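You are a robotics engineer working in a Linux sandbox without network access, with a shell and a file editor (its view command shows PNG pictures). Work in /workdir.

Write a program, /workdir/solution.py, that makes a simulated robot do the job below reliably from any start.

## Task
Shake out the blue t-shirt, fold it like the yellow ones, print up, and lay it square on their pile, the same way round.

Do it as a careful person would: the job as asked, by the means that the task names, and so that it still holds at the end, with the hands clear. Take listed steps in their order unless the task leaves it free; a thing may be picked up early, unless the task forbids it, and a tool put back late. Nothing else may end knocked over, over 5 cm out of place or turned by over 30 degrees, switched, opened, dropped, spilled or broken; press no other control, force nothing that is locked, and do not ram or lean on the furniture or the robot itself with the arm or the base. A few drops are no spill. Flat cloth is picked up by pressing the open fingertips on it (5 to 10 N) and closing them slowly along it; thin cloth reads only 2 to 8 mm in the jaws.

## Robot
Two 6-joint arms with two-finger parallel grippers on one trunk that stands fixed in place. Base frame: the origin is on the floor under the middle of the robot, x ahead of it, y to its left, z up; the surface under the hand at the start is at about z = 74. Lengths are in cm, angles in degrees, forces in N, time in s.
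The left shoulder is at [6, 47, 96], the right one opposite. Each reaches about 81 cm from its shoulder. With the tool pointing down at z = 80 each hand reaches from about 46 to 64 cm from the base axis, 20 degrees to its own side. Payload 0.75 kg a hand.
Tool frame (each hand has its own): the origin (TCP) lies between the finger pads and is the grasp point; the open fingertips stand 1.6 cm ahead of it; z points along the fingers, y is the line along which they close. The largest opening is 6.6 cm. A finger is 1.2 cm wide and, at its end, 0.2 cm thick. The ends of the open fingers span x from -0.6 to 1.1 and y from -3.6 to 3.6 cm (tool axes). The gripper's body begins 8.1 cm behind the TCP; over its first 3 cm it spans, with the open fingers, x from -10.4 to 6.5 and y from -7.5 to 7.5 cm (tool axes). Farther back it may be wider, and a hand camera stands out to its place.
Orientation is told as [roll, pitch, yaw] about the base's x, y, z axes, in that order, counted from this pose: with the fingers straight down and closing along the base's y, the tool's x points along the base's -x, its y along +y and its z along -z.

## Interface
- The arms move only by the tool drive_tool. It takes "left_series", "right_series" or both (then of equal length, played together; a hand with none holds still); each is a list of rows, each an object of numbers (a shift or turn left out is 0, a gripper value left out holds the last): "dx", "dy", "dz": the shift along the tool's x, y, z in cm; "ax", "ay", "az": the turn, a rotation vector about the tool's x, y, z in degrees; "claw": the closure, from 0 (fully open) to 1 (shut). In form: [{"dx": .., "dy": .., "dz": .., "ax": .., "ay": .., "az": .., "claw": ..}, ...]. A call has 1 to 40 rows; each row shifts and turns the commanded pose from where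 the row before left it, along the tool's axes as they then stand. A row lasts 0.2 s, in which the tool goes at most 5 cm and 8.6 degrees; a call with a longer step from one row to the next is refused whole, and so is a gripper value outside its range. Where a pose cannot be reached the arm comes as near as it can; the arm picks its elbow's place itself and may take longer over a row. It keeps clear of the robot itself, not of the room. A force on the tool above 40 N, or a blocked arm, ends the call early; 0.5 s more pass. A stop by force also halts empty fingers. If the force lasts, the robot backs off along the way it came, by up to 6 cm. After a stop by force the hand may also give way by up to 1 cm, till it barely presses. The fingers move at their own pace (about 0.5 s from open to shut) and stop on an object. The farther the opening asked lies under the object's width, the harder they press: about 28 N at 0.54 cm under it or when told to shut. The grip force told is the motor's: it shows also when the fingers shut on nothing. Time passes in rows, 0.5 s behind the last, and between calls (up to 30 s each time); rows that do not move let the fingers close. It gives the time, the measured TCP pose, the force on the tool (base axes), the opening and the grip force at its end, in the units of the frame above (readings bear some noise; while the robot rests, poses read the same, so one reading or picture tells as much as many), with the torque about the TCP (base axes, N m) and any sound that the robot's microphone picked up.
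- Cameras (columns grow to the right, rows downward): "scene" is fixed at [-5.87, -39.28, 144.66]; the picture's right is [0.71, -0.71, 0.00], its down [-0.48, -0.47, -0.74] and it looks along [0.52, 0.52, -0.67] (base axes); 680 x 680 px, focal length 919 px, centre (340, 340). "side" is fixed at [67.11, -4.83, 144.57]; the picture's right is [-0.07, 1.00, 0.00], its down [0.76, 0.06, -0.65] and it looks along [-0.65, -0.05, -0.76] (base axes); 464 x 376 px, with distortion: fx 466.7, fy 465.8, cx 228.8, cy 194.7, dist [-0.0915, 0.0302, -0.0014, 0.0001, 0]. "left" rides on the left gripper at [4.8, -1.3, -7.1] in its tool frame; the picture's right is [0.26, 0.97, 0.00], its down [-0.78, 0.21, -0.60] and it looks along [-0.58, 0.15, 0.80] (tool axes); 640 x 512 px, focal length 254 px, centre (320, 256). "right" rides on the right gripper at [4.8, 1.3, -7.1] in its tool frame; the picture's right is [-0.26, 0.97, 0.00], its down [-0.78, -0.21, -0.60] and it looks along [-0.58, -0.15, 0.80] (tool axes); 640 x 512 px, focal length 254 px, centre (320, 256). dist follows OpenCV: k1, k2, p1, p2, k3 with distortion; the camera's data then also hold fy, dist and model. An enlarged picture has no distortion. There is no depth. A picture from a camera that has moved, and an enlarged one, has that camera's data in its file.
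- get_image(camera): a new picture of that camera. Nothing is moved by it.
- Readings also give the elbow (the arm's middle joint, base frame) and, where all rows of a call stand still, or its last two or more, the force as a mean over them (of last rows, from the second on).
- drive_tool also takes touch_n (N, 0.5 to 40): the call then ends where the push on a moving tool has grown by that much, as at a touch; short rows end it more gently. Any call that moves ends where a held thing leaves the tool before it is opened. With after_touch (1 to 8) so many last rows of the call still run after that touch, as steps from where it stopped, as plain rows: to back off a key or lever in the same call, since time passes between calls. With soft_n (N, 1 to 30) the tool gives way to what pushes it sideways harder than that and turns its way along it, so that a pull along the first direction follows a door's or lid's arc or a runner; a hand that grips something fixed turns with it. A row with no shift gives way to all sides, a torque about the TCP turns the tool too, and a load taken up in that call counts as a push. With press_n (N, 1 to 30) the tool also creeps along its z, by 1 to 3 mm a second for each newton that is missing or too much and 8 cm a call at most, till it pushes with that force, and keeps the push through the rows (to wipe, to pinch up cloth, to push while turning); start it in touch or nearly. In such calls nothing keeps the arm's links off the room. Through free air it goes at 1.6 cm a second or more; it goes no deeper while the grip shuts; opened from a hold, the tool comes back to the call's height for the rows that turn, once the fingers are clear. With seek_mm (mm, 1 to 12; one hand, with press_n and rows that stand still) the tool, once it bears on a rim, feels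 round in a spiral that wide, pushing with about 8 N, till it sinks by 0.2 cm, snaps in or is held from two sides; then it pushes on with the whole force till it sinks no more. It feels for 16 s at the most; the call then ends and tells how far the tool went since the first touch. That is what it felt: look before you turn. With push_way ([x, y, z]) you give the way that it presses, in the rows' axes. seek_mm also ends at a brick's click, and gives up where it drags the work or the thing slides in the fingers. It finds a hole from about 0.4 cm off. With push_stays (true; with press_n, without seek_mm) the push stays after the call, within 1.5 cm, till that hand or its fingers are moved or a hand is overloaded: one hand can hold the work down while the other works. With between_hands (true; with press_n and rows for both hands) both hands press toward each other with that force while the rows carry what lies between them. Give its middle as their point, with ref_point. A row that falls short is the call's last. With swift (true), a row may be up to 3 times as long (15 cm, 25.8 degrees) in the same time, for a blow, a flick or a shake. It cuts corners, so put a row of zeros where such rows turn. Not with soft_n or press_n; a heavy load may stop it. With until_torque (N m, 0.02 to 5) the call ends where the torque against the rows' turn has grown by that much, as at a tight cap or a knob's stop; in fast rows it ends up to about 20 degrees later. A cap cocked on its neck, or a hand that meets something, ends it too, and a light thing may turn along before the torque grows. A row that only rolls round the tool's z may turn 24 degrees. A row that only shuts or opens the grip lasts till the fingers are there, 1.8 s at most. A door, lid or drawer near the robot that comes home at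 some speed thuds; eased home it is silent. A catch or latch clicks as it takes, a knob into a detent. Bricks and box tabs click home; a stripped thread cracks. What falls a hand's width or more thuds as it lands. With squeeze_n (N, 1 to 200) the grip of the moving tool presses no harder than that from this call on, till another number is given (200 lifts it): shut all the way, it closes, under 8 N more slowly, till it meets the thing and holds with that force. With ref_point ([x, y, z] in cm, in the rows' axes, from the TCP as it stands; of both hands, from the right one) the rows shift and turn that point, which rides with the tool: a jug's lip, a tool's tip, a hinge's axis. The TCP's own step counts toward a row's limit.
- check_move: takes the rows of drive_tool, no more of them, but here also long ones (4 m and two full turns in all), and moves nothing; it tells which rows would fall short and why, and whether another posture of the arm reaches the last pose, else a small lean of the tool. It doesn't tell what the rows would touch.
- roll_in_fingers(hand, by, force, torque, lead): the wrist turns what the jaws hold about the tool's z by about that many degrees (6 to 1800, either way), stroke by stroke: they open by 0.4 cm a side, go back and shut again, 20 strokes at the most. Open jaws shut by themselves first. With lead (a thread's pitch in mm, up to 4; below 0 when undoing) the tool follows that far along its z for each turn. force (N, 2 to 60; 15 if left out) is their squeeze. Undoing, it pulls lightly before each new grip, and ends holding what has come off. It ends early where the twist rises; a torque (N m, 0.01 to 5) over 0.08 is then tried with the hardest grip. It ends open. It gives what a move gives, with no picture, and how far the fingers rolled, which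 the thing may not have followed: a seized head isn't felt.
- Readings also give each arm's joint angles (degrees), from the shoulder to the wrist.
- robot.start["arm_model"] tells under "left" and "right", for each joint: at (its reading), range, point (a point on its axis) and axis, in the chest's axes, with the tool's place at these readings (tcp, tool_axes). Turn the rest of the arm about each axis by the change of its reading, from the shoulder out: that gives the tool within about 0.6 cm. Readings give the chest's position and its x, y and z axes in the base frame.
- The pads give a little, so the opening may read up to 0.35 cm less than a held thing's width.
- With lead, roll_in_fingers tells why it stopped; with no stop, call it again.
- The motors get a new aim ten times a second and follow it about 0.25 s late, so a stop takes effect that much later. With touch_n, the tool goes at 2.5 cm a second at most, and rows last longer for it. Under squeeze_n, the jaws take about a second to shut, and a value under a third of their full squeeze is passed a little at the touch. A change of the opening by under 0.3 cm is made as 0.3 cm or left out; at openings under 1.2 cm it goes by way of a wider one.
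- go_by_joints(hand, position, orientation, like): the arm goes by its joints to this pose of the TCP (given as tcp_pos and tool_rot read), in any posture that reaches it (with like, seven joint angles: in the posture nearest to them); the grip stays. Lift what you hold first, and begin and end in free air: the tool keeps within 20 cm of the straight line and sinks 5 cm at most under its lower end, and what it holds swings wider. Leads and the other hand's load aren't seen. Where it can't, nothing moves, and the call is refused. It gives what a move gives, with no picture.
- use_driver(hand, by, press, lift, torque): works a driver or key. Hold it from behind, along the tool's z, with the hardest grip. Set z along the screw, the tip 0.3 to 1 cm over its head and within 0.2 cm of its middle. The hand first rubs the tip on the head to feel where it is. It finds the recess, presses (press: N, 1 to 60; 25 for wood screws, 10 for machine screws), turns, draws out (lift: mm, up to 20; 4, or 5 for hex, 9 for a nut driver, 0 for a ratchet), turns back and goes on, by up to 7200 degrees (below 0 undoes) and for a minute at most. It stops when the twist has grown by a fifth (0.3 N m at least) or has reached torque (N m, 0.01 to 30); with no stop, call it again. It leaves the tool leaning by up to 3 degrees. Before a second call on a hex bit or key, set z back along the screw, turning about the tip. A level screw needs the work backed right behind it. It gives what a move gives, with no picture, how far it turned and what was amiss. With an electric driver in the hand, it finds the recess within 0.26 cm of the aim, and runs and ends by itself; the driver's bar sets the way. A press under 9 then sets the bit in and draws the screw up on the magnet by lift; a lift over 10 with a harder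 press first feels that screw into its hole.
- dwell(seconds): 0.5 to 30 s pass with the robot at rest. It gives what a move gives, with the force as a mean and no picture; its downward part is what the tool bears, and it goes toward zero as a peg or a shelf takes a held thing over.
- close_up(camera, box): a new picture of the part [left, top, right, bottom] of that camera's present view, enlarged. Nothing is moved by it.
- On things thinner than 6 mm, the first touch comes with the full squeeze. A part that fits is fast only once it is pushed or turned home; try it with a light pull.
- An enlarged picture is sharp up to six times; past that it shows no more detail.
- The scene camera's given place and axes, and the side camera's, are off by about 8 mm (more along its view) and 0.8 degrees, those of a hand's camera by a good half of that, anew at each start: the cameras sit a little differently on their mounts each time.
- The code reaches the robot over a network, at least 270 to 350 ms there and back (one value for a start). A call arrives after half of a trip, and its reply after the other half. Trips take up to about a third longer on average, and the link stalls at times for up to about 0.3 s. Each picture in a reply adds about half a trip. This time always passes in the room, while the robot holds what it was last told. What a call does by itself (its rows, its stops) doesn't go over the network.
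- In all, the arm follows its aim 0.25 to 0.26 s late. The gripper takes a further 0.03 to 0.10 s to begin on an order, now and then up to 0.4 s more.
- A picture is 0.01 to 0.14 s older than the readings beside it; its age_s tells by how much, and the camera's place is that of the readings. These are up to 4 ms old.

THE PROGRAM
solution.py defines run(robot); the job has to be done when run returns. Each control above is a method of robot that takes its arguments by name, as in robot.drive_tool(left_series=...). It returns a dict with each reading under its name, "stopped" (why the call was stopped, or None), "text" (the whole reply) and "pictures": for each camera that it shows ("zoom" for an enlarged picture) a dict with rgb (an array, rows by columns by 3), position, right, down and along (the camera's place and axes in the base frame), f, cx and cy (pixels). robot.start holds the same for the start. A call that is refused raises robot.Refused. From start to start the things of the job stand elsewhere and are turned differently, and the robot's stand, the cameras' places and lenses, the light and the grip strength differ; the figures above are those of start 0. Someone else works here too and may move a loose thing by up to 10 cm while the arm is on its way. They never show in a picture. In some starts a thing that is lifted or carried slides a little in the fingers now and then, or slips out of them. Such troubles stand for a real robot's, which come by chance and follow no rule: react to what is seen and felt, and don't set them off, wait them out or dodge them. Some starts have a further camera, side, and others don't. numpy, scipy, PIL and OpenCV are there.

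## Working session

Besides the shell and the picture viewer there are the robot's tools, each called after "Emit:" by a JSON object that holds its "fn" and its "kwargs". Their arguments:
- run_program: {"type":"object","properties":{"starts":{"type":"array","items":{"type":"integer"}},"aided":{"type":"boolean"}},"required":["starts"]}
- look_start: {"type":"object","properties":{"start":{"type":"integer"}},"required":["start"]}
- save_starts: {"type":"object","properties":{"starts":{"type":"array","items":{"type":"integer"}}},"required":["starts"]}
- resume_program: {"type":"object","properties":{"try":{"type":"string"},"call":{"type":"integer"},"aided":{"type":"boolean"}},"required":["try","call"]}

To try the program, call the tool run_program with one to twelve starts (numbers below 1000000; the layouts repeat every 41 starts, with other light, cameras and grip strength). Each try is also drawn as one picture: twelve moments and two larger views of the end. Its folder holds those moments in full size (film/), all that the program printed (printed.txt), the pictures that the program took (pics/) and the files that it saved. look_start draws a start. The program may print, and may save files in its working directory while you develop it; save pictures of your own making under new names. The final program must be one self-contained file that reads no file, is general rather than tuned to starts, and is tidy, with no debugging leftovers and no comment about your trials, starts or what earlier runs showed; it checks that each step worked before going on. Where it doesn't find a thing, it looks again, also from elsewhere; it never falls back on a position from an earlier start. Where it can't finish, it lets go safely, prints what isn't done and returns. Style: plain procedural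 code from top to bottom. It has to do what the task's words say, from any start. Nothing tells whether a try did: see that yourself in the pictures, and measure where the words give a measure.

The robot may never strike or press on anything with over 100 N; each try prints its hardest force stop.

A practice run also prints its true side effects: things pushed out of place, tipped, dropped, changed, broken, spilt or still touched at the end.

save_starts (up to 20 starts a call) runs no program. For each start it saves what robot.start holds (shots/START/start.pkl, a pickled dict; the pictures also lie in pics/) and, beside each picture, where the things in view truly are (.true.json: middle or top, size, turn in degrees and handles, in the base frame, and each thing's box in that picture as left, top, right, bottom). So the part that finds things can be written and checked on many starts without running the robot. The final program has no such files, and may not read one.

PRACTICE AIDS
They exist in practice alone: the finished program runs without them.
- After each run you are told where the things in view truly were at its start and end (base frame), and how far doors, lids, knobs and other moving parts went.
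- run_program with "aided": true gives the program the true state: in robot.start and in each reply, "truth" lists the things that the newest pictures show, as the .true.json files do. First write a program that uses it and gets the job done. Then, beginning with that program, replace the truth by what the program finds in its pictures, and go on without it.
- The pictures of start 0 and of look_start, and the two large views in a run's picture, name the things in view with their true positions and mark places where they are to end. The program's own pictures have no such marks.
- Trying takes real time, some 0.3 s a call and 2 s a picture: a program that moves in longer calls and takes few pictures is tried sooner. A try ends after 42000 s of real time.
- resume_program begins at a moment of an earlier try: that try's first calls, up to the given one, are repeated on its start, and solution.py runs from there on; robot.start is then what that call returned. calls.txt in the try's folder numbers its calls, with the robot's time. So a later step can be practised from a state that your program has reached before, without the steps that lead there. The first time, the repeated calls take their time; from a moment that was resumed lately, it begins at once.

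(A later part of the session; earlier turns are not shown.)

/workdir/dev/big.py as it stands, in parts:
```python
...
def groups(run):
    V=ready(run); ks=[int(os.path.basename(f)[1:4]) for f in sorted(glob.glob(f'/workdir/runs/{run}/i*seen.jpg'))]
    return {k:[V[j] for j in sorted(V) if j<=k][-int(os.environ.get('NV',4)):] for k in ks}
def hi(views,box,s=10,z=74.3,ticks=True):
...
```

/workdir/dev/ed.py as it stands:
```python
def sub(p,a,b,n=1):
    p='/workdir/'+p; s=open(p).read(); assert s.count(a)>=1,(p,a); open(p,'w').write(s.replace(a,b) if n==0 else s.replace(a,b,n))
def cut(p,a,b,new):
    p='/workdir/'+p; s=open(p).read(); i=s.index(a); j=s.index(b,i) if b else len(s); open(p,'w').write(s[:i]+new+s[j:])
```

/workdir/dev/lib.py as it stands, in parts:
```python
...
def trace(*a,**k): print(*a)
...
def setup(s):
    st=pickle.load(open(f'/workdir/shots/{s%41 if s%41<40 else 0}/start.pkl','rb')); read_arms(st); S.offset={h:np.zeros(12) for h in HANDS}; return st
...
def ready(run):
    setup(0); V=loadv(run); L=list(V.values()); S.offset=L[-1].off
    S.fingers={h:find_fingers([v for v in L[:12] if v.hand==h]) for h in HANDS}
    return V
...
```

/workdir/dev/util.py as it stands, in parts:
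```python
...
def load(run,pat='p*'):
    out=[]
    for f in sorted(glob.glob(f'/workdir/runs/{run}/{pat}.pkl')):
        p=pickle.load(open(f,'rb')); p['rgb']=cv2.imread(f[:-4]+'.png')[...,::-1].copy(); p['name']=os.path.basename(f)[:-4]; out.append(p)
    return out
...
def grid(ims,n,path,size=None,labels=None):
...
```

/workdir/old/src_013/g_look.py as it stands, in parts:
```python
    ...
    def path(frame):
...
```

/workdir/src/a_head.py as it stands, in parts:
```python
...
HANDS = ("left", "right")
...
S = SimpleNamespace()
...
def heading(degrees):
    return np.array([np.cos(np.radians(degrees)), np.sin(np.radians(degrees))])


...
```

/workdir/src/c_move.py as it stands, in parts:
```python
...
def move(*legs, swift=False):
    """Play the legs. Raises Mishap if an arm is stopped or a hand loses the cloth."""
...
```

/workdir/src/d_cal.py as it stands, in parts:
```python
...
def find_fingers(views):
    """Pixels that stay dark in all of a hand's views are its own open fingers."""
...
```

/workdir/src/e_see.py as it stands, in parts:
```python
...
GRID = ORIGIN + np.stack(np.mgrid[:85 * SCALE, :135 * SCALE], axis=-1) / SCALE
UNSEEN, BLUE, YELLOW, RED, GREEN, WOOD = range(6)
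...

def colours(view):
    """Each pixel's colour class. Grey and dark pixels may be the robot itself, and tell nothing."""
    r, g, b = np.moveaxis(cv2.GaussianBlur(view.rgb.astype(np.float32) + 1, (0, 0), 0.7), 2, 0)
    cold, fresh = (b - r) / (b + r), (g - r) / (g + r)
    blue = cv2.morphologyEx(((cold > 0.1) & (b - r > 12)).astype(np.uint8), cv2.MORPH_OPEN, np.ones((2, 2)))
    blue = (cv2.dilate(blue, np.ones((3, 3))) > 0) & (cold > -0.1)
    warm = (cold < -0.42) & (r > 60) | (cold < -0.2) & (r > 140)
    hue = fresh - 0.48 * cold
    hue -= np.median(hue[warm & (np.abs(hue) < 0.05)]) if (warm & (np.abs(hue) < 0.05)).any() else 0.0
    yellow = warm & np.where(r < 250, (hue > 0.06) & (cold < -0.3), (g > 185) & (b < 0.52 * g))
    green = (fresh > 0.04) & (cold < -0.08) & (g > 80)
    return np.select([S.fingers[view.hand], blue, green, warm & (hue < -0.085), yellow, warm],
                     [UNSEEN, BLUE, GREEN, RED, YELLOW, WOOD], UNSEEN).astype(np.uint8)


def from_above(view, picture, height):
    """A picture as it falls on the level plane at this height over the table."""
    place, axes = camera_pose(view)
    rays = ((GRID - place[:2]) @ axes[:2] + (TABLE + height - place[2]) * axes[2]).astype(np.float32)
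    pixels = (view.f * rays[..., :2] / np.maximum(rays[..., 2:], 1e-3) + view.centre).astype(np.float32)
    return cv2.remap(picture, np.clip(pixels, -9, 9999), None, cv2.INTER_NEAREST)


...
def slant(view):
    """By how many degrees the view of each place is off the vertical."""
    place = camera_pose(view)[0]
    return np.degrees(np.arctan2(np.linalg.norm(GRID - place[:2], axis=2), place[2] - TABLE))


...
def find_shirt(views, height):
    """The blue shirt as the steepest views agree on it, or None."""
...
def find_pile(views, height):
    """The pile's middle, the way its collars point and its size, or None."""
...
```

```bash
cd /workdir; cat > dev/sum.sh <<'E'
#!/bin/bash
cd /workdir; for d in runs/$1_*; do echo "== ${d:5} $(grep ^variant $d/trace.txt | cut -c9-)"; grep -E '^(top |flaws)' $d/trace.txt | cut -c1-170 | tr '\n' ' '; echo; grep -E '^(STEP|MISHAP|hem|lay |fold )' $d/trace.txt | awk '{ if($1=="hem") printf "h%.0f ", $2; else if($1=="MISHAP") printf "[%s] ", substr($0,8,50); else if($1=="lay") printf "LAY "; else if($1=="fold") printf "F "; else if($1=="STEP" && $2=="lay_on_pile") printf "| "; else if ($2=="spread_by_corners") printf "C "; else if ($2=="drag_into_lane") printf "D ";}'; echo; done
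E
bash dev/sum.sh 016; cd dev; python3 t29.py 016
```

```text
== 016_start82 {'n': 0, 'lift': 13.5}
top [-10.69  -8.32  11.64  11.12] 3.00 22.03 19.24 0.92 [-5.29 -0.54] 2.15 2.71 flaws [] 
| h286 C | h18 | F | F | LAY | h196 C D | h250 C | h137 C | h77 C | h160 C | h77 C | h115 C | h143 C | h57 D | h143 C 
== 016_start83 {'n': 0, 'lift': 12.3}
top [-11.2  -10.86  11.67  10.34] 0.00 22.18 20.68 0.92 [-5.93  0.03] 1.41 2.35 flaws [] 
| h286 C | h16 | F | F | LAY | h186 C D [the left hand cannot reach [ 55. -12. 118.]] [the left hand cannot reach [ 55. -12. 118.]] | h296 C | h129 C | h71 C | h128 C | h33 | h23 [the left hand cannot reach [ 31. -26. 122.]] [the left hand cannot reach [38. 12. 80.]] | h158 C 
== 016_start84 {'n': 0, 'lift': 13.5}
top [-11.39 -11.76  11.97   9.6 ] -5.00 22.28 20.58 0.92 [-5.84  0.14] 2.48 2.67 flaws [] 
| h289 C | h15 | F | F | LAY | h195 C D | h292 C | h122 C | h47 C | h68 C | h69 C | h89 C | h69 C | h103 D | h241 C 
== 016_start86 {'n': 0, 'lift': 12.3}
top [-11.19 -11.2   11.8    9.05] 1.50 22.52 19.87 0.93 [-6.11 -0.19] 1.43 3.28 flaws [] 
| h282 C | h17 | F | F | LAY | h215 C D | h206 C | h134 C | h39 | h60 C | h34 | 
== 016_start87 {'n': 0, 'lift': 13.5}
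top [-11.13 -10.5   11.18  10.97] 4.50 21.70 21.09 0.90 [-6.11 -0.16] 1.91 1.99 flaws [] 
| h283 C | h16 | F | F | LAY | h231 C D | h289 C | h95 C | h128 C | h39 | h25 | h34 [the left hand cannot reach [ 70.  10. 122.]] | h245 C | h79 C | h78 C 
== 016_start88 {'n': 0, 'lift': 12.3}
top [-10.9   -9.66  11.58  10.53] 1.00 21.76 19.86 0.92 [-6.18  0.24] 1.62 2.40 flaws [] 
| h288 C | h16 | F | F | LAY | h204 C D | h167 C | h62 C | h74 C | h20 | h7 | h15 | h32 | C | h119 C 
== 016_start89 {'n': 0, 'lift': 13.5}
top [-10.5  -10.1   11.38   9.94] -1.00 21.29 19.75 0.93 [-6.    0.01] 1.04 2.44 flaws [] 
| h289 C | h15 | F | F | LAY | h227 C D | h159 C | h81 C | h98 C [the pinch missed] | h91 C | h107 C | h37 | 
== 016_start90 {'n': 0, 'lift': 12.3}
top [-11.07 -10.28  11.88   9.66] 1.00 22.38 19.69 0.93 [-6.29  0.8 ] 1.16 2.04 flaws [] 
| h288 C | h19 | F | F | h102 C | h98 C | h15 | F | F | LAY | h213 C D | h312 C | h116 C | h27 | h44 
== 016_start91 {'n': 0, 'lift': 13.5}

| h291 C | h13 | F | F | h118 C | h106 C [an arm fell short] [an arm fell short] | h47 C [the pinch missed] | h48 C | h58 C | h106 C | h40 | h59 C | h117 C | h74 C 
== 016_start92 {'n': 0, 'lift': 12.3}
top [-11.26  -9.75  11.85  10.39] 1.50 22.57 19.78 0.92 [-7.11  0.14] 1.12 2.63 flaws [] 
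| h286 C | h15 | F | F | [the pile of yellow shirts is not to be seen] | LAY | h227 C D [the pinch missed] | h236 C D | h254 C | h92 C | h89 C | h49 C | h89 C | h25 | h14 [the left hand cannot reach [ 31. -26. 122.]] 
== 016_start93 {'n': 0, 'lift': 13.5}
top [-11.18 -11.24  11.32   9.32] -2.50 21.88 20.20 0.92 [-5.91 -0.2 ] 1.93 2.16 flaws [] 
| h285 C | h15 | F | F | LAY | h215 C D | h210 C | h119 C | h93 C [the pinch missed] | h95 C | h108 C | h13 | h13 | h13 | h20 
== 016_start94 {'n': 0, 'lift': 12.3}
top [-11.06 -11.16  11.65   9.21] -5.00 22.26 19.56 0.93 [-5.81 -0.4 ] 2.04 2.48 flaws [] 
| h289 C | h20 | F | F | LAY | h194 C D | h221 C | h125 C | h80 C | h97 C | h56 C | h47 C | h84 C | h52 D | h162 C 

016_82     | w 0.64 0.61 strip 7.8 fold +0.1 collar +2.8 = 10.6 Fz   9.8 lean 21  | w 0.74 0.70 strip 9.2 fold -0.1 collar -0.4 = 8.8 Fz  13.6 lean 39
016_83     | w 0.72 0.70 strip 8.6 fold +0.8 collar +2.0 = 10.6 Fz   8.9 lean 21  | w 0.62 0.55 strip 10.0 fold +0.5 collar +0.4 = 10.4 Fz  14.4 lean 39
016_84     | w 0.61 0.61 strip 8.1 fold +0.8 collar +1.7 = 9.8 Fz   9.6 lean 21  | w 0.67 0.64 strip 8.4 fold +0.6 collar +2.8 = 11.2 Fz  15.4 lean 39
016_86     | w 0.68 0.64 strip 9.3 fold +0.7 collar +1.1 = 10.4 Fz  11.8 lean 21  | w 0.44 0.44 strip 7.9 fold +0.7 collar +1.9 = 9.8 Fz  11.2 lean 39
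016_87     | w 0.75 0.72 strip 9.0 fold +0.3 collar +2.0 = 11.0 Fz   9.8 lean 21  | w 0.82 0.75 strip 7.9 fold +0.6 collar +2.5 = 10.4 Fz  14.4 lean 39
016_88     | w 0.70 0.66 strip 7.6 fold +0.7 collar +2.2 = 9.8 Fz  10.2 lean 21  | w 0.70 0.68 strip 9.0 fold +0.9 collar +1.2 = 10.2 Fz  14.1 lean 39
016_89     | w 0.76 0.72 strip 8.4 fold +0.5 collar +1.6 = 10.0 Fz  10.9 lean 21  | w 0.70 0.63 strip 8.7 fold +0.1 collar +1.3 = 10.0 Fz  17.6 lean 39
016_90     | w 0.76 0.72 strip 7.7 fold +0.7 collar +1.5 = 9.2 Fz  12.9 lean 21  | w 0.70 0.68 strip 8.7 fold +1.0 collar +1.9 = 10.6 Fz  14.3 lean 39
016_92     | w 0.64 0.64 strip 8.5 fold -2.3 collar +1.5 = 10.0 Fz  10.5 lean 21  | w 0.74 0.68 strip 9.3 fold -2.1 collar +0.5 = 9.8 Fz  14.6 lean 39
016_93     | w 0.65 0.65 strip 9.0 fold +0.5 collar +1.2 = 10.2 Fz  10.0 lean 21  | w 0.61 0.58 strip 8.6 fold +0.6 collar +1.8 = 10.4 Fz  12.2 lean 39
016_94     | w 0.65 0.65 strip 8.2 fold +1.1 collar +1.8 = 10.0 Fz  11.6 lean 21  | w 0.65 0.61 strip 7.5 fold +0.4 collar +2.5 = 10.0 Fz  12.7 lean 39
[[-0.04 -0.08 -0.06 -0.22  1.    0.31  0.2  -0.07 -0.04]
 [-0.19 -0.09 -0.03 -0.73  0.31  1.    0.57 -0.26 -0.19]
 [ 0.   -0.02 -0.02  0.14  0.2   0.57  1.   -0.04  0.  ]]
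```

```bash
cd /workdir/dev; cat > t31.py <<'E'
# recovery sequences with the grips drawn in
from lib import *
import big
ims=[];lab=[]; s=3.0
for a in sys.argv[2:]:
    run,i0=a.split(':'); r,st=run.split('_'); G=big.groups(f'{r}_start{st}'); ks=list(G); t=open(f'/workdir/runs/{r}_start{st}/trace.txt').read().split('\nseen ')[1:]
    for i in range(int(i0),int(i0)+int(sys.argv[1])):
        if i>=len(ks): ims.append(np.zeros((4,4,3),np.uint8)); lab.append(''); continue
        im=big.hi(G[ks[i]],(20,74,-30,28),s,ticks=False); px=lambda p:(int((28-p[1])*s),int((74-p[0])*s))
        m=re.search(r'\npinch (.*)',t[i]); P=[np.array(x.split(','),float) for x in re.findall(r'array\(\[(.*?)\]',m.group(1))] if m else []
        for p,c in zip(P,((0,255,0),(255,0,255))): cv2.circle(im,px(p),4,c,1)
        step=re.findall(r'STEP (\w+)',t[i]); ims.append(im); lab.append(f'{st}:{i} '+(step[-1].split('_')[-1][:4] if step else ''))
grid(ims,int(sys.argv[1]),'/workdir/v/a.jpg',labels=lab)
E
python3 t31.py 9 016_82:7 016_84:7 016_94:7 016_91:3 016_89:7 016_88:7 016_92:8 016_87:7 && echo ok
```

```text
ok
```

View /workdir/v/a.jpg

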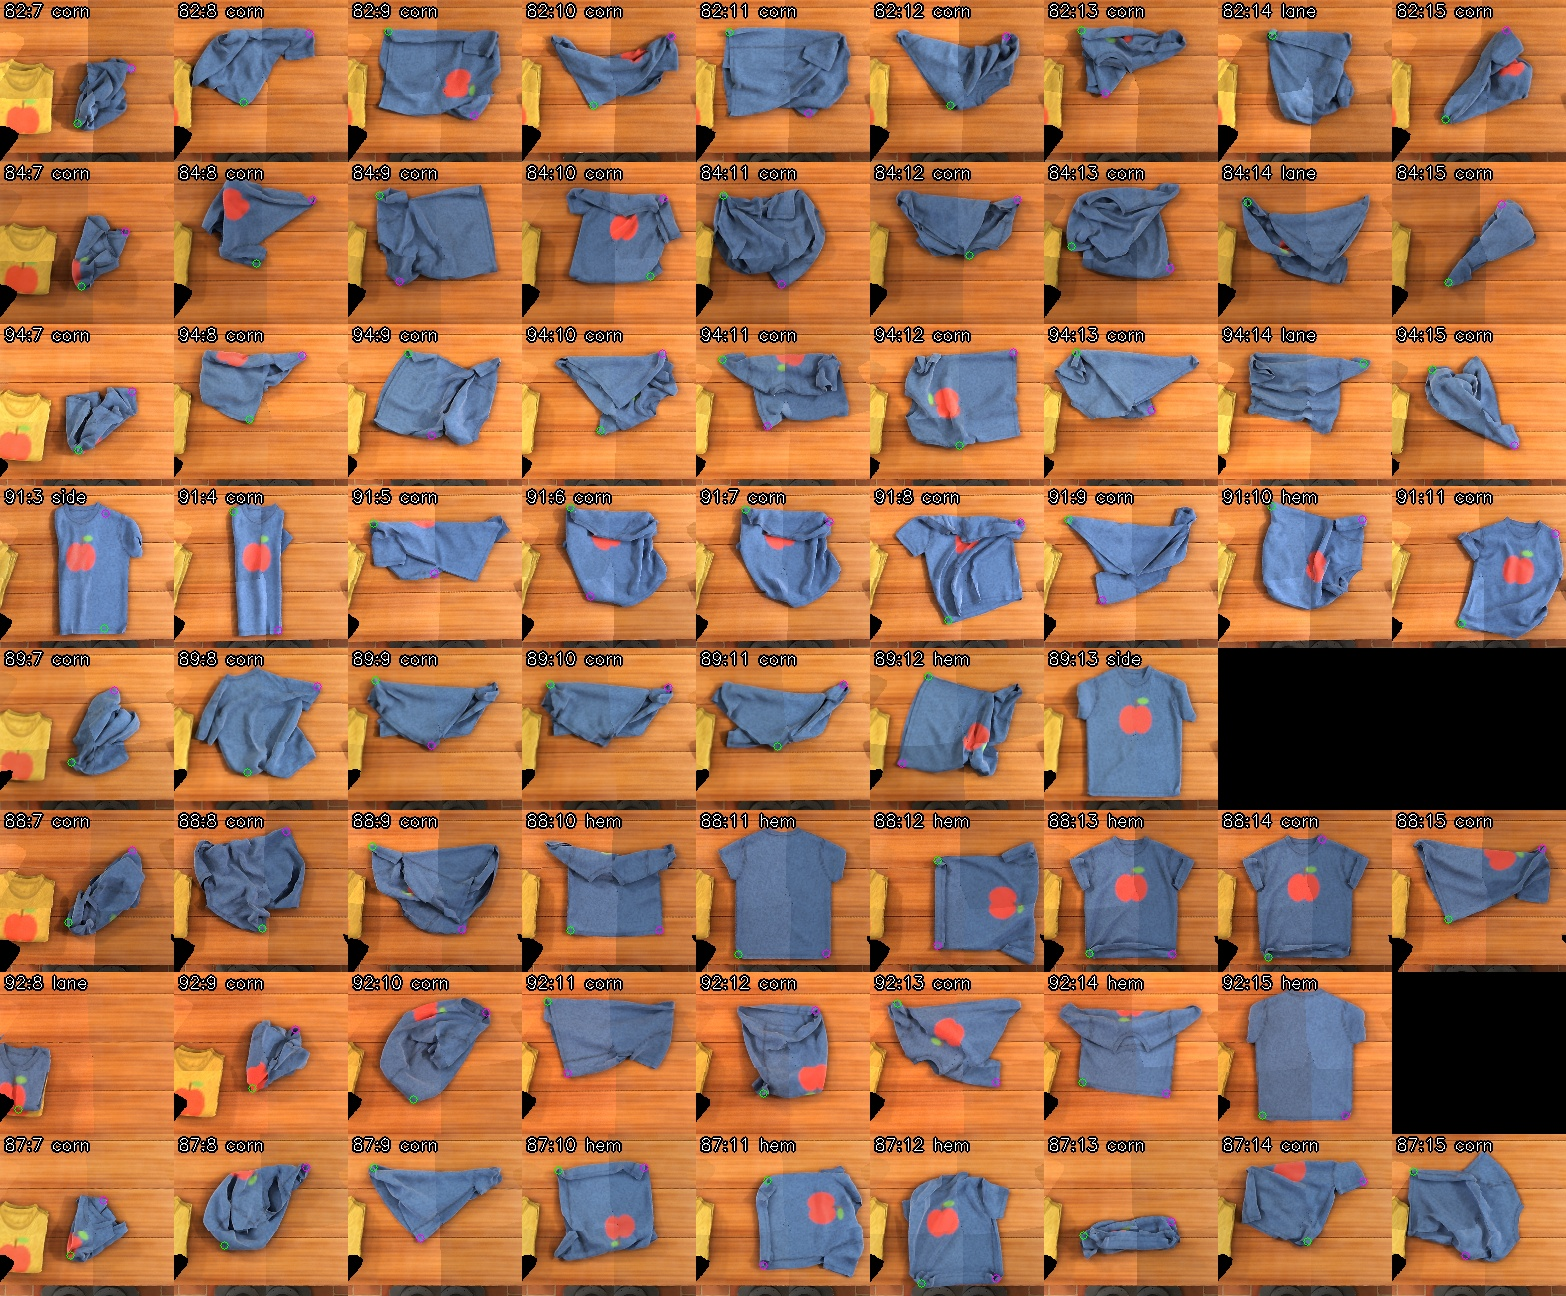

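```bash
cd /workdir; for s in 91; do echo == $s; grep -B12 '^MISHAP an arm' runs/016_start$s/trace.txt | cut -c1-500 | grep -v snap; done; echo; grep -B14 -A3 '^MISHAP the pile' runs/016_start92/trace.txt | cut -c1-170; grep '^pile' runs/016_start92/trace.txt | head -5;  grep -B16 -m1 '^MISHAP' runs/016_start87/trace.txt | cut -c1-170 | grep -E 'pinch|goal|MIS' | tail -7; grep -B30 -m1 '^MISHAP' runs/016_start87/trace.txt | grep pinch
```

```text
== 91
left_tool_rot: [-8.8, -20.3, -8.1]
left_ft_force: [-31.0, 18.1, 6.2]
left_moment: [-0.1, -0.14, -0.04]
left_grip_width: 0.22
left_finger_force: 19.9
left_joint angles: [32.9, 64.4, 0.0, 28.1, -0.3, 65.5, 23.2]
left_elbow: [30.89, 30.88, 103.6]
right_tcp_pos: [61.29, -16.89, 78.02]
right_tool_rot: [7.4, -6.4, -31.5]
right_ft_force: [-10.0, -3.5, 1.3 real 3732 t 261.1 
      l goal [61.9 12.3 82.9] err [0. 0. 0.] tilt 18 F [-31.0, 18.1, 6.2] w 0.22
      r goal [ 61.1 -16.1  78.1] err [0. 0. 0.] tilt 10 F [-10.0, -3.5, 1.3] w 0.30
MISHAP an arm fell short
--
left_ft_force: [14.8, -9.0, 0.4]
left_moment: [0.14, 0.13, -0.01]
left_grip_width: 6.56
left_finger_force: 0.1
left_joint angles: [32.4, 57.4, 0.0, 29.9, -0.4, 67.8, 23.2]
left_elbow: [30.0, 31.7, 107.11]
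right_tcp_pos: [61.7, -17.22, 94.58]
right_tool_rot: [15.2, -10.9, -33.1]
right_ft_force: [15.5, 7.3, 2.7]
rig real 3835 t 265.2 
      l goal [62.1 12.9 89.5] err [0. 0. 0.] tilt 21 F [14.8, -9.0, 0.4] w 6.56
      r goal [ 61.5 -16.4  94.7] err [0. 0. 0.] tilt 19 F [15.5, 7.3, 2.7] w 6.60
MISHAP an arm fell short

#126 move 8  real 2673 t 250.3 
      l goal [ 44.3  36.4 106.4] err [ 0.1  0.2 -0.4] tilt 16 F [-7.9, 2.1, -3.5] w 6.60
      r goal [ 34. -32. 108.] err [ 0.3  0.2 -1.1] tilt 1 F [4.5, 2.3, -0.1] w 6.60
#127 snap left
#128 move 6  real 2682 t 253.1 
      l goal [ 56.  13. 112.] err [ 0.3  0.3 -1. ] tilt 31 F [-9.8, 7.2, -6.8] w 6.60
      r goal [ 56. -16. 112.] err [ 0.3 -0.2 -1.1] tilt 27 F [-10.2, -6.2, -7.0] w 6.60
#129 snap left
#130 snap right
#131 move 6  real 2694 t 256.4 
      l goal [ 33.  12. 116.] err [ 0.7 -0.5 -1.5] tilt 19 F [4.9, -6.2, 4.1] w 6.60
      r goal [ 33. -18. 116.] err [ 0.8  0.5 -1. ] tilt 18 F [5.9, 4.3, 4.3] w 6.60
#132 snap left
#133 snap right
MISHAP the pile of yellow shirts is not to be seen
#134 move 1  real 2702 t 258.8 
      l goal [ 33.  12. 116.] err [ 0.5 -0.5 -1.6] tilt 18 F [4.7, -5.9, 3.6] w 6.60
      r goal [ 33. -18. 116.] err [ 0.6  0.5 -1.1] tilt 18 F [4.7, 4.3, 2.5] w 6.60
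pile [41.75 26.49] -10.30 3.50 20.35 18.96 -36.40
pile [41.77 26.68] -13.32 19.65 20.16
pile [43.87 33.46] -14.40 17.71 20.40
pile [44.41 33.32] -16.92 17.04 20.59
pile [38.38 21.73] -7.22 19.81 19.12
      l goal [25.9 10.3 75.2] err [-0.3 -0.1  0.9] tilt 27 F [-6.5, 6.1, 15.7] w 0.40
      r goal [ 27.3 -13.5  75.3] err [0.1 0.3 0.7] tilt 15 F [-6.2, -5.3, 17.7] w 0.38
      l goal [ 39.1  11.3 122.8] err [ 0.7 -1.  -2.1] tilt 35 F [3.6, -2.2, 1.9] w 0.39
      r goal [ 38.9 -13.9 122.9] err [ 0.8  0.6 -2.1] tilt 25 F [3.2, 3.4, 0.4] w 0.38
      l goal [ 39.   11.4 124.7] err [ 0.7 -0.8 -2.2] tilt 38 F [1.5, -0.7, -2.8] w 0.38
      r goal [ 38.8 -14.  124.9] err [ 0.6  0.6 -1.9] tilt 29 F [1.4, 0.7, -1.0] w 0.38
MISHAP the left hand cannot reach [ 70.  10. 122.]
pinch [(array([24.1, 10.8]), 231, 27), (array([ 25.7, -14.2]), -232, 15)]
```

```bash
cd /workdir; grep -B28 -m1 '^MISHAP an arm' runs/016_start91/trace.txt | head -20| cut -c1-400; python3 - <<'E'
import pickle
st=pickle.load(open('/workdir/shots/9/start.pkl','rb')); print(st['arm_model']['left']['range'])
E
cd dev; cat > t32.py <<'E'
# colour classes of pile views
from lib import *
import lib
V=ready(sys.argv[1]); ims=[]
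pal=np.array([[0,0,0],[0,0,255],[255,255,0],[255,0,0],[0,255,0],[120,70,30]],np.uint8)
for k in map(int,sys.argv[2:]):
    ims+=[V[k].rgb,pal[colours(V[k])]]
grid([cv2.resize(i,None,fx=.7,fy=.7) for i in ims],4,'/workdir/v/a.jpg')
E
ls ../runs/016_start92/v1[23]*.png | tr '\n' ' '; python3 t32.py 016_start92 125 127 132 4
```

```text
#124 move 11  real 3504 t 251.9 
      l goal [ 38.9  11.7 113.6] err [ 0.2 -0.4 -1.7] tilt 4 F [0.1, 0.7, -2.3] w 0.26
      r goal [ 39.  -14.4 113.6] err [ 0.3  0.  -0.5] tilt 1 F [-7.5, -7.8, -8.1] w 0.28
#125 move 1  real 3542 t 253.1 
      l goal [ 39.   13.3 113.6] err [-0.1 -0.6 -0.6] tilt 1 F [-8.9, 7.3, -9.2] w 0.28
      r goal [ 39.  -16.1 113.6] err [ 0.6  0.6 -1.9] tilt 2 F [8.8, 11.2, 6.8] w 0.30
span 29.40 3.88
#126 move 1  real 3572 t 254.1 
      l goal [ 39.   15.  113.6] err [ 0.  -1.4 -2.1] tilt 2 F [8.5, -14.8, 6.8] w 0.30
      r goal [ 39.  -17.8 113.6] err [ 0.4  1.1 -1.8] tilt 2 F [9.2, 13.9, 6.2] w 0.32
span 32.80 28.70
#127 move 6  real 3630 t 256.8 
      l goal [ 38.9  13.4 115.6] err [-0.1 -0.6 -0.7] tilt 5 F [-8.5, 7.3, -8.8] w 0.22
      r goal [ 38.9 -16.2 115.6] err [ 0.2  0.1 -0.6] tilt 2 F [-7.6, -6.4, -9.5] w 0.30
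#128 move 17 time_s: 261.1
left_tcp_pos: [62.38, 10.61, 83.75]
left_tool_rot: [-8.8, -20.3, -8.1]
left_ft_force: [-31.0, 18.1, 6.2]
left_moment: [-0.1, -0.14, -0.04]
left_grip_width: 0.22
[[-175.0, 175.0], [-104.0, 70.0], [0.0, 0.0], [2.0, 178.0], [-175.0, 175.0], [-105.0, 126.0], [-175.0, 175.0]]
../runs/016_start92/v120.png ../runs/016_start92/v122.png ../runs/016_start92/v123.png ../runs/016_start92/v125.png ../runs/016_start92/v127.png ../runs/016_start92/v129.png ../runs/016_start92/v130.png ../runs/016_start92/v132.png ../runs/016_start92/v133.png ../runs/016_start92/v135.png ../runs/016_start92/v136.png ../runs/016_start92/v138.png ../runs/016_start92/v139.png 
```

View /workdir/v/a.jpg

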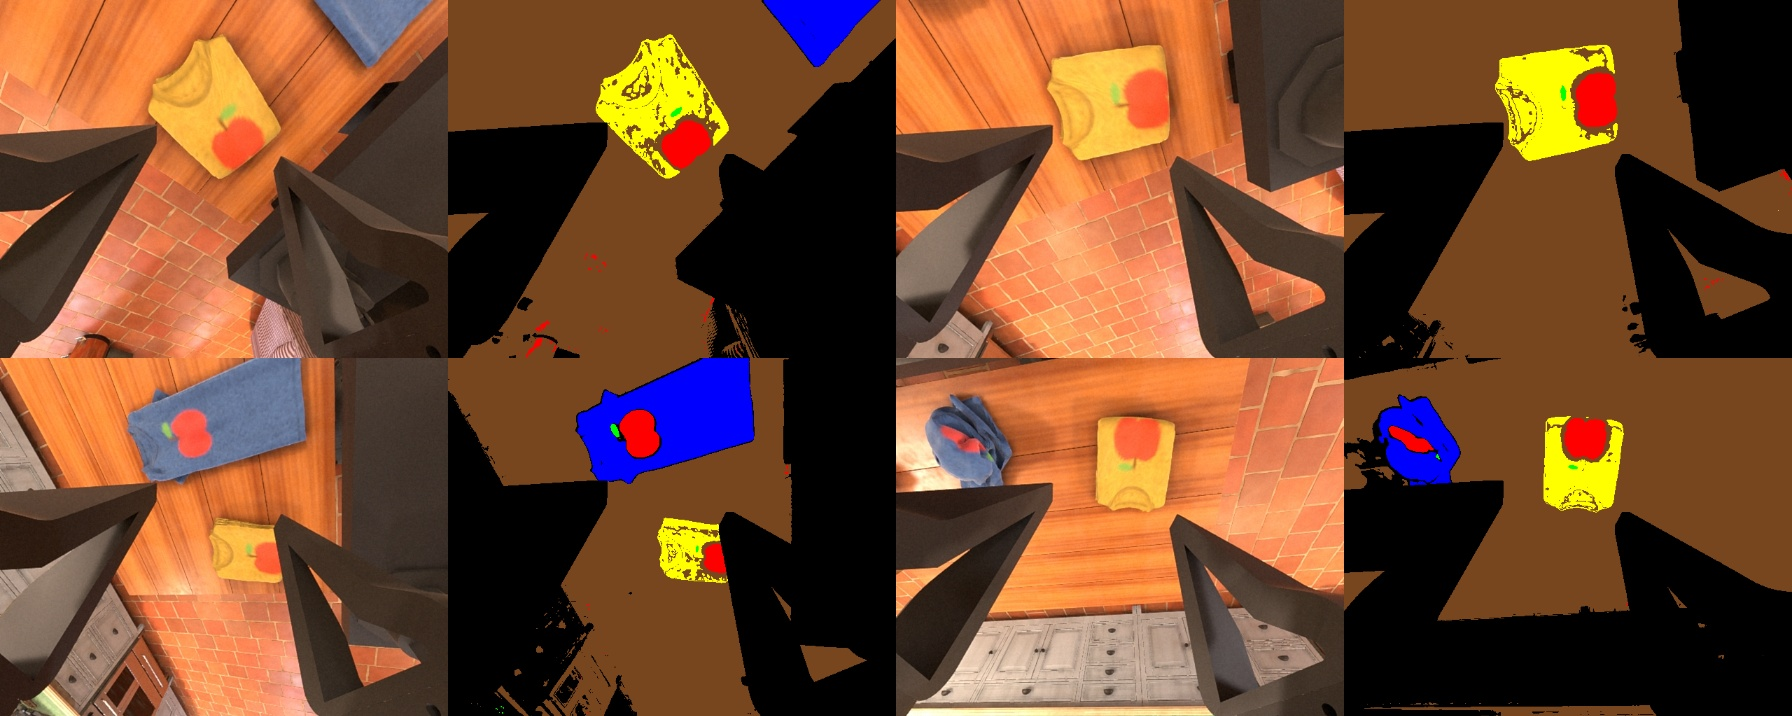

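```bash
cd /workdir/dev; cat > t33.py <<'E'
# hue of wood, yellow and red over all saved lights, sampled by place
from lib import *
import lib
lib.trace=lambda *a,**k:None
def load12(run,n=16):
    out=[]
    for f in sorted(glob.glob(f'/workdir/runs/{run}/v*.pkl'))[:n+1]:
        d,off,truth=pickle.load(open(f,'rb')); v=SimpleNamespace(**d); v.rgb=cv2.imread(f[:-4]+'.png')[...,::-1].copy(); out.append(v)
    setup(0); S.offset=off; S.fingers={h:find_fingers([v for v in out[:12] if v.hand==h]) for h in HANDS}; return out[:n]
if __name__=='__main__':
  R=[]
  for d in sorted(glob.glob('/workdir/runs/01[23456]_*')):
    run=os.path.basename(d); V=load12(run); P=[l for l in open(d+'/trace.txt') if l.startswith('pile')][0]; p=[float(x) for x in re.findall(r'-?\d+\.?\d*',P)]
    u=(GRID-p[:2])@heading(p[2]); w=(GRID-p[:2])@heading(p[2]+90)
    Y=(u>1)&(u<9)&(abs(w)<7.5); RD=np.hypot(u+5.5,w)<2.5; W=(GRID[...,0]>54)&(GRID[...,0]<72)&(abs(GRID[...,1])<30)
    for h in HANDS:
        A={k:[] for k in 'ywr'}; med=[]
        for v in V:
            if v.hand!=h: continue
            r,g,b=np.moveaxis(cv2.GaussianBlur(v.rgb.astype(np.float32)+1,(0,0),0.7),2,0); cold,fresh=(b-r)/(b+r),(g-r)/(g+r); hue=fresh-0.48*cold
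            warm=((cold<-0.42)&(r>60)|(cold<-0.2)&(r>140)); med.append(np.median(hue[warm&(abs(hue)<.05)]))
            pic=np.dstack([hue,cold,r,(~S.fingers[h])&warm]).astype(np.float32)
            for k,m,z in(('y',Y,4.0),('r',RD,4.0),('w',W,0)):
                a=from_above(v,pic,z)[m&(slant(v)<50)]; A[k].append(a[a[:,3]>0,:3])
        A={k:np.vstack(a) for k,a in A.items()}
        if min(len(a) for a in A.values())<50: continue
        row=[np.median(med),*np.percentile(A['w'][:,0],[1,50,99]),*np.percentile(A['y'][:,0],[5,50]),np.percentile(A['r'][:,0],90),np.median(A['w'][:,1]),np.median(A['y'][:,1]),np.median(A['w'][:,2])/1000]
        R.append(row); print(run[:3],run[9:],h[0],(np.array(row)*1000).round().astype(int))
  np.save('/tmp/t33.npy',R)
E
time python3 t33.py > /tmp/t33.txt; echo "med w1 w50 w99 y5 y50 r90 wcold ycold wr"; sed 's/\[/[ /' /tmp/t33.txt | sort -k7 -n | awk 'NR<=12 || NR%6==0' ; sed 's/\[/[ /' /tmp/t33.txt | sort -k7 -n | tail -4
```

```text
med w1 w50 w99 y5 y50 r90 wcold ycold wr
015 113 l [  -19  -49  -18  118  102  115 -158 -586 -586  218]
012 41 l [  -17  -48  -17   14   98  112 -157 -518 -513  215]
013 42 l [  -19  -62  -16  122  110  120 -163 -556 -549  195]
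015 111 l [  -17  -46  -16    8  101  115 -154 -588 -577  214]
016 86 l [  -19  -41  -16    6  109  117 -167 -554 -550  212]
012 66 r [  -16  -51  -15  101   86   98 -134 -557 -524  213]
016 88 l [  -15  -52  -13  121  109  121 -133 -556 -554  235]
013 44 r [  -11  -46  -11  103   86   96 -137 -550 -487  215]
013 60 l [  -14  -44  -11  122  105  119 -157 -548 -541  207]
014 62 l [  -13  -36  -11   13  113  123 -161 -571 -573  202]
015 142 l [  -13  -44  -11  124  108  121 -158 -553 -551  201]
016 92 l [  -19  -44  -11   28   99  115    1 -584 -575  253]
013 56 l [  -11  -40   -5  134  120  130 -142 -558 -560  218]
016 83 r [   -3  -39   -3   26   98  106 -137 -537 -481  214]
016 92 r [    0  -32   -1   30   96  102   13 -544 -484  235]
016 84 r [    0  -27    1   26  102  114 -114 -550 -500  233]
016 88 r [    1  -30    2   30  103  110 -135 -522 -464  196]
013 47 r [    1  -28    3   28  107  115 -136 -520 -473  197]
014 67 r [    3  -29    4   43  104  115 -102 -566 -540  249]
013 57 r [    5  -31    9   30   97  106 -112 -541 -482  231]
012 63 l [    4  -23   11  133  128  140 -126 -574 -571  222]
015 75 l [    4  -29   13   53  109  129  -81 -471 -444  255]
016 87 r [   14  -22   17   38  102  106 -100 -483 -365  220]
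015 80 r [   17  -16   19   46  107  114 -104 -481 -388  212]
015 76 r [   19  -16   24   66  110  117  -93 -486 -433  251]
013 50 l [    7  -21   29   89  129  146  -51 -459 -435  255]
012 68 r [   20   -3   62  103  130  154  -34 -431 -336  255]
real	1m54.607s
user	1m54.361s
sys	0m3.624s
```

```bash
cd /workdir/dev; cat > t34.py <<'E'
from t33 import *
V=ready('016_start92')
for k in (4,125,127,132,138):
    v=V[k]; r,g,b=np.moveaxis(cv2.GaussianBlur(v.rgb.astype(np.float32)+1,(0,0),0.7),2,0); cold,fresh=(b-r)/(b+r),(g-r)/(g+r); hue=fresh-0.48*cold
    warm=((cold<-0.42)&(r>60)|(cold<-0.2)&(r>140))&~S.fingers[v.hand]; m=warm&(abs(hue)<.05); y=ndimage.binary_fill_holes(cv2.morphologyEx((colours(v)==YELLOW).astype(np.uint8),cv2.MORPH_CLOSE,np.ones((9,9))))&(hue>0.02)
    print(k,np.median(hue[m]),np.median(hue[m&(r<245)]),np.median(hue[m&(r<245)&(cold<-.45)]),(r[m]>245).mean(),np.percentile(hue[y],[5,25,50,95]),np.percentile(r[y],[5,50,95]),np.percentile(cold[y],[5,50,95]))
E
python3 t34.py
```

```text
4 -0.020207584 -0.031433806 -0.03163421 0.5358883002695556 [0.07 0.11 0.13 0.15] [210.63 254.83 255.94] [-0.59 -0.55 -0.51]
125 -0.024606884 -0.029551506 -0.029372096 0.3600798178803294 [0.08 0.11 0.12 0.14] [211.59 254.05 255.92] [-0.61 -0.58 -0.53]
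127 -0.021216795 -0.03087937 -0.030975178 0.6184714315670118 [0.09 0.12 0.14 0.16] [221.9  254.96 255.95] [-0.6  -0.55 -0.51]
132 -0.017768286 -0.027279705 -0.026612759 0.5096700186539163 [0.08 0.11 0.11 0.13] [184.17 253.66 255.9 ] [-0.61 -0.57 -0.51]
138 -0.019275516 -0.020514235 -0.019827902 0.16004818350221178 [0.08 0.1  0.11 0.15] [154.95 234.39 247.09] [-0.63 -0.58 -0.5 ]
```

```bash
cd /workdir/dev; python3 - <<'E'
from ed import *
sub('src/e_see.py','(g > 185) & (b < 0.52 * g))','(hue > 0.06) & (b < np.where(g > 190, 0.52, 0.43) * g))')
E
cat > t35.py <<'E'
# pile size over all saved lights: survey and first two close views, old against new colours
from t33 import *
import lib
new=lib.colours; g=dict(vars(lib)); src=open('/workdir/old/src_015/e_see.py').read(); exec(src[src.index('def colours'):src.index('def from_above')],g); old=g['colours']
def one(run,k):
    d,off,_=pickle.load(open(f'/workdir/runs/{run}/v{k:03d}.pkl','rb')); v=SimpleNamespace(**d); v.rgb=cv2.imread(f'/workdir/runs/{run}/v{k:03d}.png')[...,::-1].copy(); return v
for d in sorted(glob.glob('/workdir/runs/01[23456]_*'))[int(sys.argv[1])::2]:
    run=os.path.basename(d); V=load12(run); t=open(d+'/trace.txt').read().split('\nlay ')[0]
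    sets=[V]+[[one(run,int(a)),one(run,int(b))] for a,b in re.findall(r'#(\d+) snap left\n#\d+ move.*\n.*\n.*\n#(\d+) snap left\n(?:pile|#\d+ move)',t)[-2:]]
    o=''
    for f in (old,new):
        for vs in sets:
            for v in vs: v.classes=f(v)
            p=find_pile(vs,4.0); o+=' %4.1f %4.1f '%(p.length,p.width) if p else ' none '
        o+='|'
    print(run,o)
E
(python3 t35.py 0 > /tmp/a0 & python3 t35.py 1 > /tmp/a1; wait); cat /tmp/a0 /tmp/a1 | sort | awk '{n=(NF-2)/2; bad=0; gsub(/\|/,""); for(i=2;i<=NF;i++){ if((i%2==0 && ($i<21.7||$i>23.1))||(i%2==1&&($i<18.2||$i>19.6))) bad=1}; if(bad) print}'; cat /tmp/a0 /tmp/a1 | wc -l; head -3 /tmp/a0
```

```text
015_start73  22.4 19.1  21.6 18.5  22.4 18.6  22.4 19.1  21.6 18.5  22.4 18.6 
016_start82  22.1 19.1  22.1 18.7  23.2 18.8  22.1 19.1  22.1 18.7  23.2 18.8 
016_start92  20.2 18.8  none  none  22.1 18.8  22.1 18.4  22.3 18.4 
60
012_start41  22.1 19.0 | 22.1 19.0 |
012_start45  22.3 19.2  22.1 18.6  22.1 18.5 | 22.3 19.2  22.1 18.6  22.1 18.5 |
012_start52  22.1 18.8  22.3 18.6  22.3 18.7 | 22.1 18.8  22.3 18.6  22.3 18.7 |
```

```bash
cd /workdir/dev; cat > t36.py <<'E'
# sleeve protrusion of each first strip
from lib import *
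import lib,big
lib.trace=lambda *a,**k:None
for d in sorted(glob.glob('/workdir/runs/01[3456]_*'))[int(sys.argv[1])::2]:
    run=os.path.basename(d); t=open(d+'/trace.txt').read(); parts=t.split('\nseen '); n=0
    for i,p in enumerate(parts):
        if n==2: break
        n+='\nfold ' in p
    else: continue
    G=big.groups(run); sh=find_shirt(G[list(G)[i-1]],0.3); L=[l for l in parts[i].split('\n') if l.startswith('lie')]
    if not L: print(run,'no lie'); continue
    v=[float(x) for x in re.findall(r'-?\d+\.?\d*',L[0])]; w=(sh.points-v[:2])@heading(v[2]+90)
    T=[l for l in t.split('\n') if l.startswith('top [')]
    print('%.1f %.1f'%(-w.min()-v[4],w.max()-v[3]),run,'halves',v[3:5],'LAID' if '\nlay ' in parts[i] else 'not laid',T[0][4:] if T else '')
E
(python3 t36.py 0 > /tmp/a0 & python3 t36.py 1 > /tmp/a1; wait); cat /tmp/a0 /tmp/a1 | sort -rn | head -24
```

```text
4.3 2.3 016_start90 halves [8.62, 8.48] not laid [-11.07 -10.28  11.88   9.66] 1.00 22.38 19.69 0.93 [-6.29  0.8 ] 1.16 2.04
4.1 0.4 016_start91 halves [7.78, 7.85] not laid 
3.9 1.0 015_start102 halves [9.07, 8.11] not laid [-11.27 -10.05  12.65  10.81] 0.50 23.19 20.66 0.93 [-7.   -0.47] 1.07 2.95
3.4 2.3 016_start86 halves [8.93, 7.24] LAID [-11.19 -11.2   11.8    9.05] 1.50 22.52 19.87 0.93 [-6.11 -0.19] 1.43 3.28
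3.4 1.4 016_start83 halves [8.69, 8.65] LAID [-11.2  -10.86  11.67  10.34] 0.00 22.18 20.68 0.92 [-5.93  0.03] 1.41 2.35
2.8 0.8 016_start93 halves [8.77, 7.68] LAID [-11.18 -11.24  11.32   9.32] -2.50 21.88 20.20 0.92 [-5.91 -0.2 ] 1.93 2.16
2.8 0.1 016_start88 halves [7.76, 8.15] LAID [-10.9   -9.66  11.58  10.53] 1.00 21.76 19.86 0.92 [-6.18  0.24] 1.62 2.40
2.4 1.8 016_start92 halves [8.57, 9.0] not laid [-11.26  -9.75  11.85  10.39] 1.50 22.57 19.78 0.92 [-7.11  0.14] 1.12 2.63
1.8 0.7 014_start70 halves [10.0, 7.35] not laid 
1.8 0.0 016_start82 halves [8.18, 8.74] LAID [-10.69  -8.32  11.64  11.12] 3.00 22.03 19.24 0.92 [-5.29 -0.54] 2.15 2.71
1.6 0.2 013_start42 halves [7.88, 8.48] LAID [ 0.47 -0.24] 1.50 22.12 20.89 0.89 [-5.22  0.29]
1.5 1.0 016_start87 halves [8.81, 7.61] LAID [-11.13 -10.5   11.18  10.97] 4.50 21.70 21.09 0.90 [-6.11 -0.16] 1.91 1.99
1.5 0.8 014_start85 halves [9.03, 8.63] LAID [-0.04 -0.04] 0.50 22.96 19.81 0.94 [-5.44  0.11]
1.4 0.3 014_start72 halves [9.21, 8.37] not laid 
1.4 0.1 016_start94 halves [8.7, 7.54] LAID [-11.06 -11.16  11.65   9.21] -5.00 22.26 19.56 0.93 [-5.81 -0.4 ] 2.04 2.48
1.3 0.5 015_start74 halves [7.68, 7.75] LAID [-11.   -10.62  11.95   9.39] -4.00 22.29 19.66 0.92 [-6.24  0.29] 1.65 3.04
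1.2 0.6 014_start67 halves [8.66, 8.65] LAID [-0.32 -0.14] 2.00 22.20 19.95 0.93 [-5.81  0.35]
1.2 0.2 013_start57 halves [9.37, 7.4] LAID [-0.44 -0.46] 3.00 21.48 17.72 0.87 [-5.91 -1.01]
1.2 0.2 013_start53 halves [8.14, 8.24] LAID [-0.48 -0.15] 1.50 22.13 19.49 0.92 [-6.15  0.11]
1.0 0.8 015_start137 halves [7.24, 7.81] LAID [-11.06  -9.34  11.43   9.54] 1.00 21.77 18.70 0.93 [-5.94  0.13] 1.62 4.78
1.0 0.8 013_start47 halves [9.12, 8.02] LAID [-1.65 -0.11] -3.50 20.27 18.20 0.92 [-5.41 -0.24]
1.0 0.0 013_start60 halves [9.17, 8.19] LAID [-2.01 -0.08] 7.00 18.83 17.53 0.83 [-5.34 -0.78]
0.9 0.2 015_start80 halves [8.24, 8.03] LAID [-11.   -10.55  11.57   8.79] -1.50 22.08 19.02 0.94 [-6.29 -0.03] 1.24 1.90
0.9 0.1 014_start71 halves [8.45, 8.9] LAID [-0.36 -0.55] 3.00 22.30 20.68 0.92 [-5.93  0.45]
```

```bash
cd /workdir; ls; wc -l src/*.py; cat dev/build.sh; cat dev/e13.py
```

```text
__pycache__
dev
old
pics
runs
shots
solution.py
src
start0
v
   84 src/a_head.py
   81 src/b_arm.py
  136 src/c_move.py
   92 src/d_cal.py
  257 src/e_see.py
  139 src/f_grip.py
  170 src/g_look.py
  150 src/h_shake.py
   35 src/i_fold.py
  103 src/j_pile.py
   79 src/k_main.py
 1326 total
#!/bin/bash
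# usage: build.sh experiment.py
cd /workdir; cat src/[a-y]_*.py dev/tracer.py "$@" > solution.py; python3 -m py_compile solution.py && wc -l solution.py


V=SimpleNamespace(n=0)
_run=run; _flaws=flaws_on_pile; _fold=fold_side
def run(robot):
    global MOST_STEPS, MOST_LAYINGS, flaws_on_pile, MOST_IN_A_ROW
    k=STARTS.index(start_id()) if start_id() in STARTS else start_id()%12
    V.lift=[13.5,12.3][k%2]
    MOST_STEPS=15; MOST_LAYINGS=2
    def flaws_on_pile():
        f=_flaws(); trace('flaws',f); V.n+=1; return f+['forced']*(V.n==1)
    def fold_side(shirt):
        if V.n and lie_of(shirt): raise GiveUp('flat again')
        return _fold(shirt)
    MOST_IN_A_ROW={fold_side if s is _fold else s:n for s,n in MOST_IN_A_ROW.items()}
    S.robot=robot; trace('variant',vars(V))
    try: _run(robot)
    except Exception as e:
        import traceback; trace('STOP',traceback.format_exc()); print('stop:',repr(e)[:80])
STARTS=[82,83,84,86, 87,88,89,90, 91,92,93,94]
```

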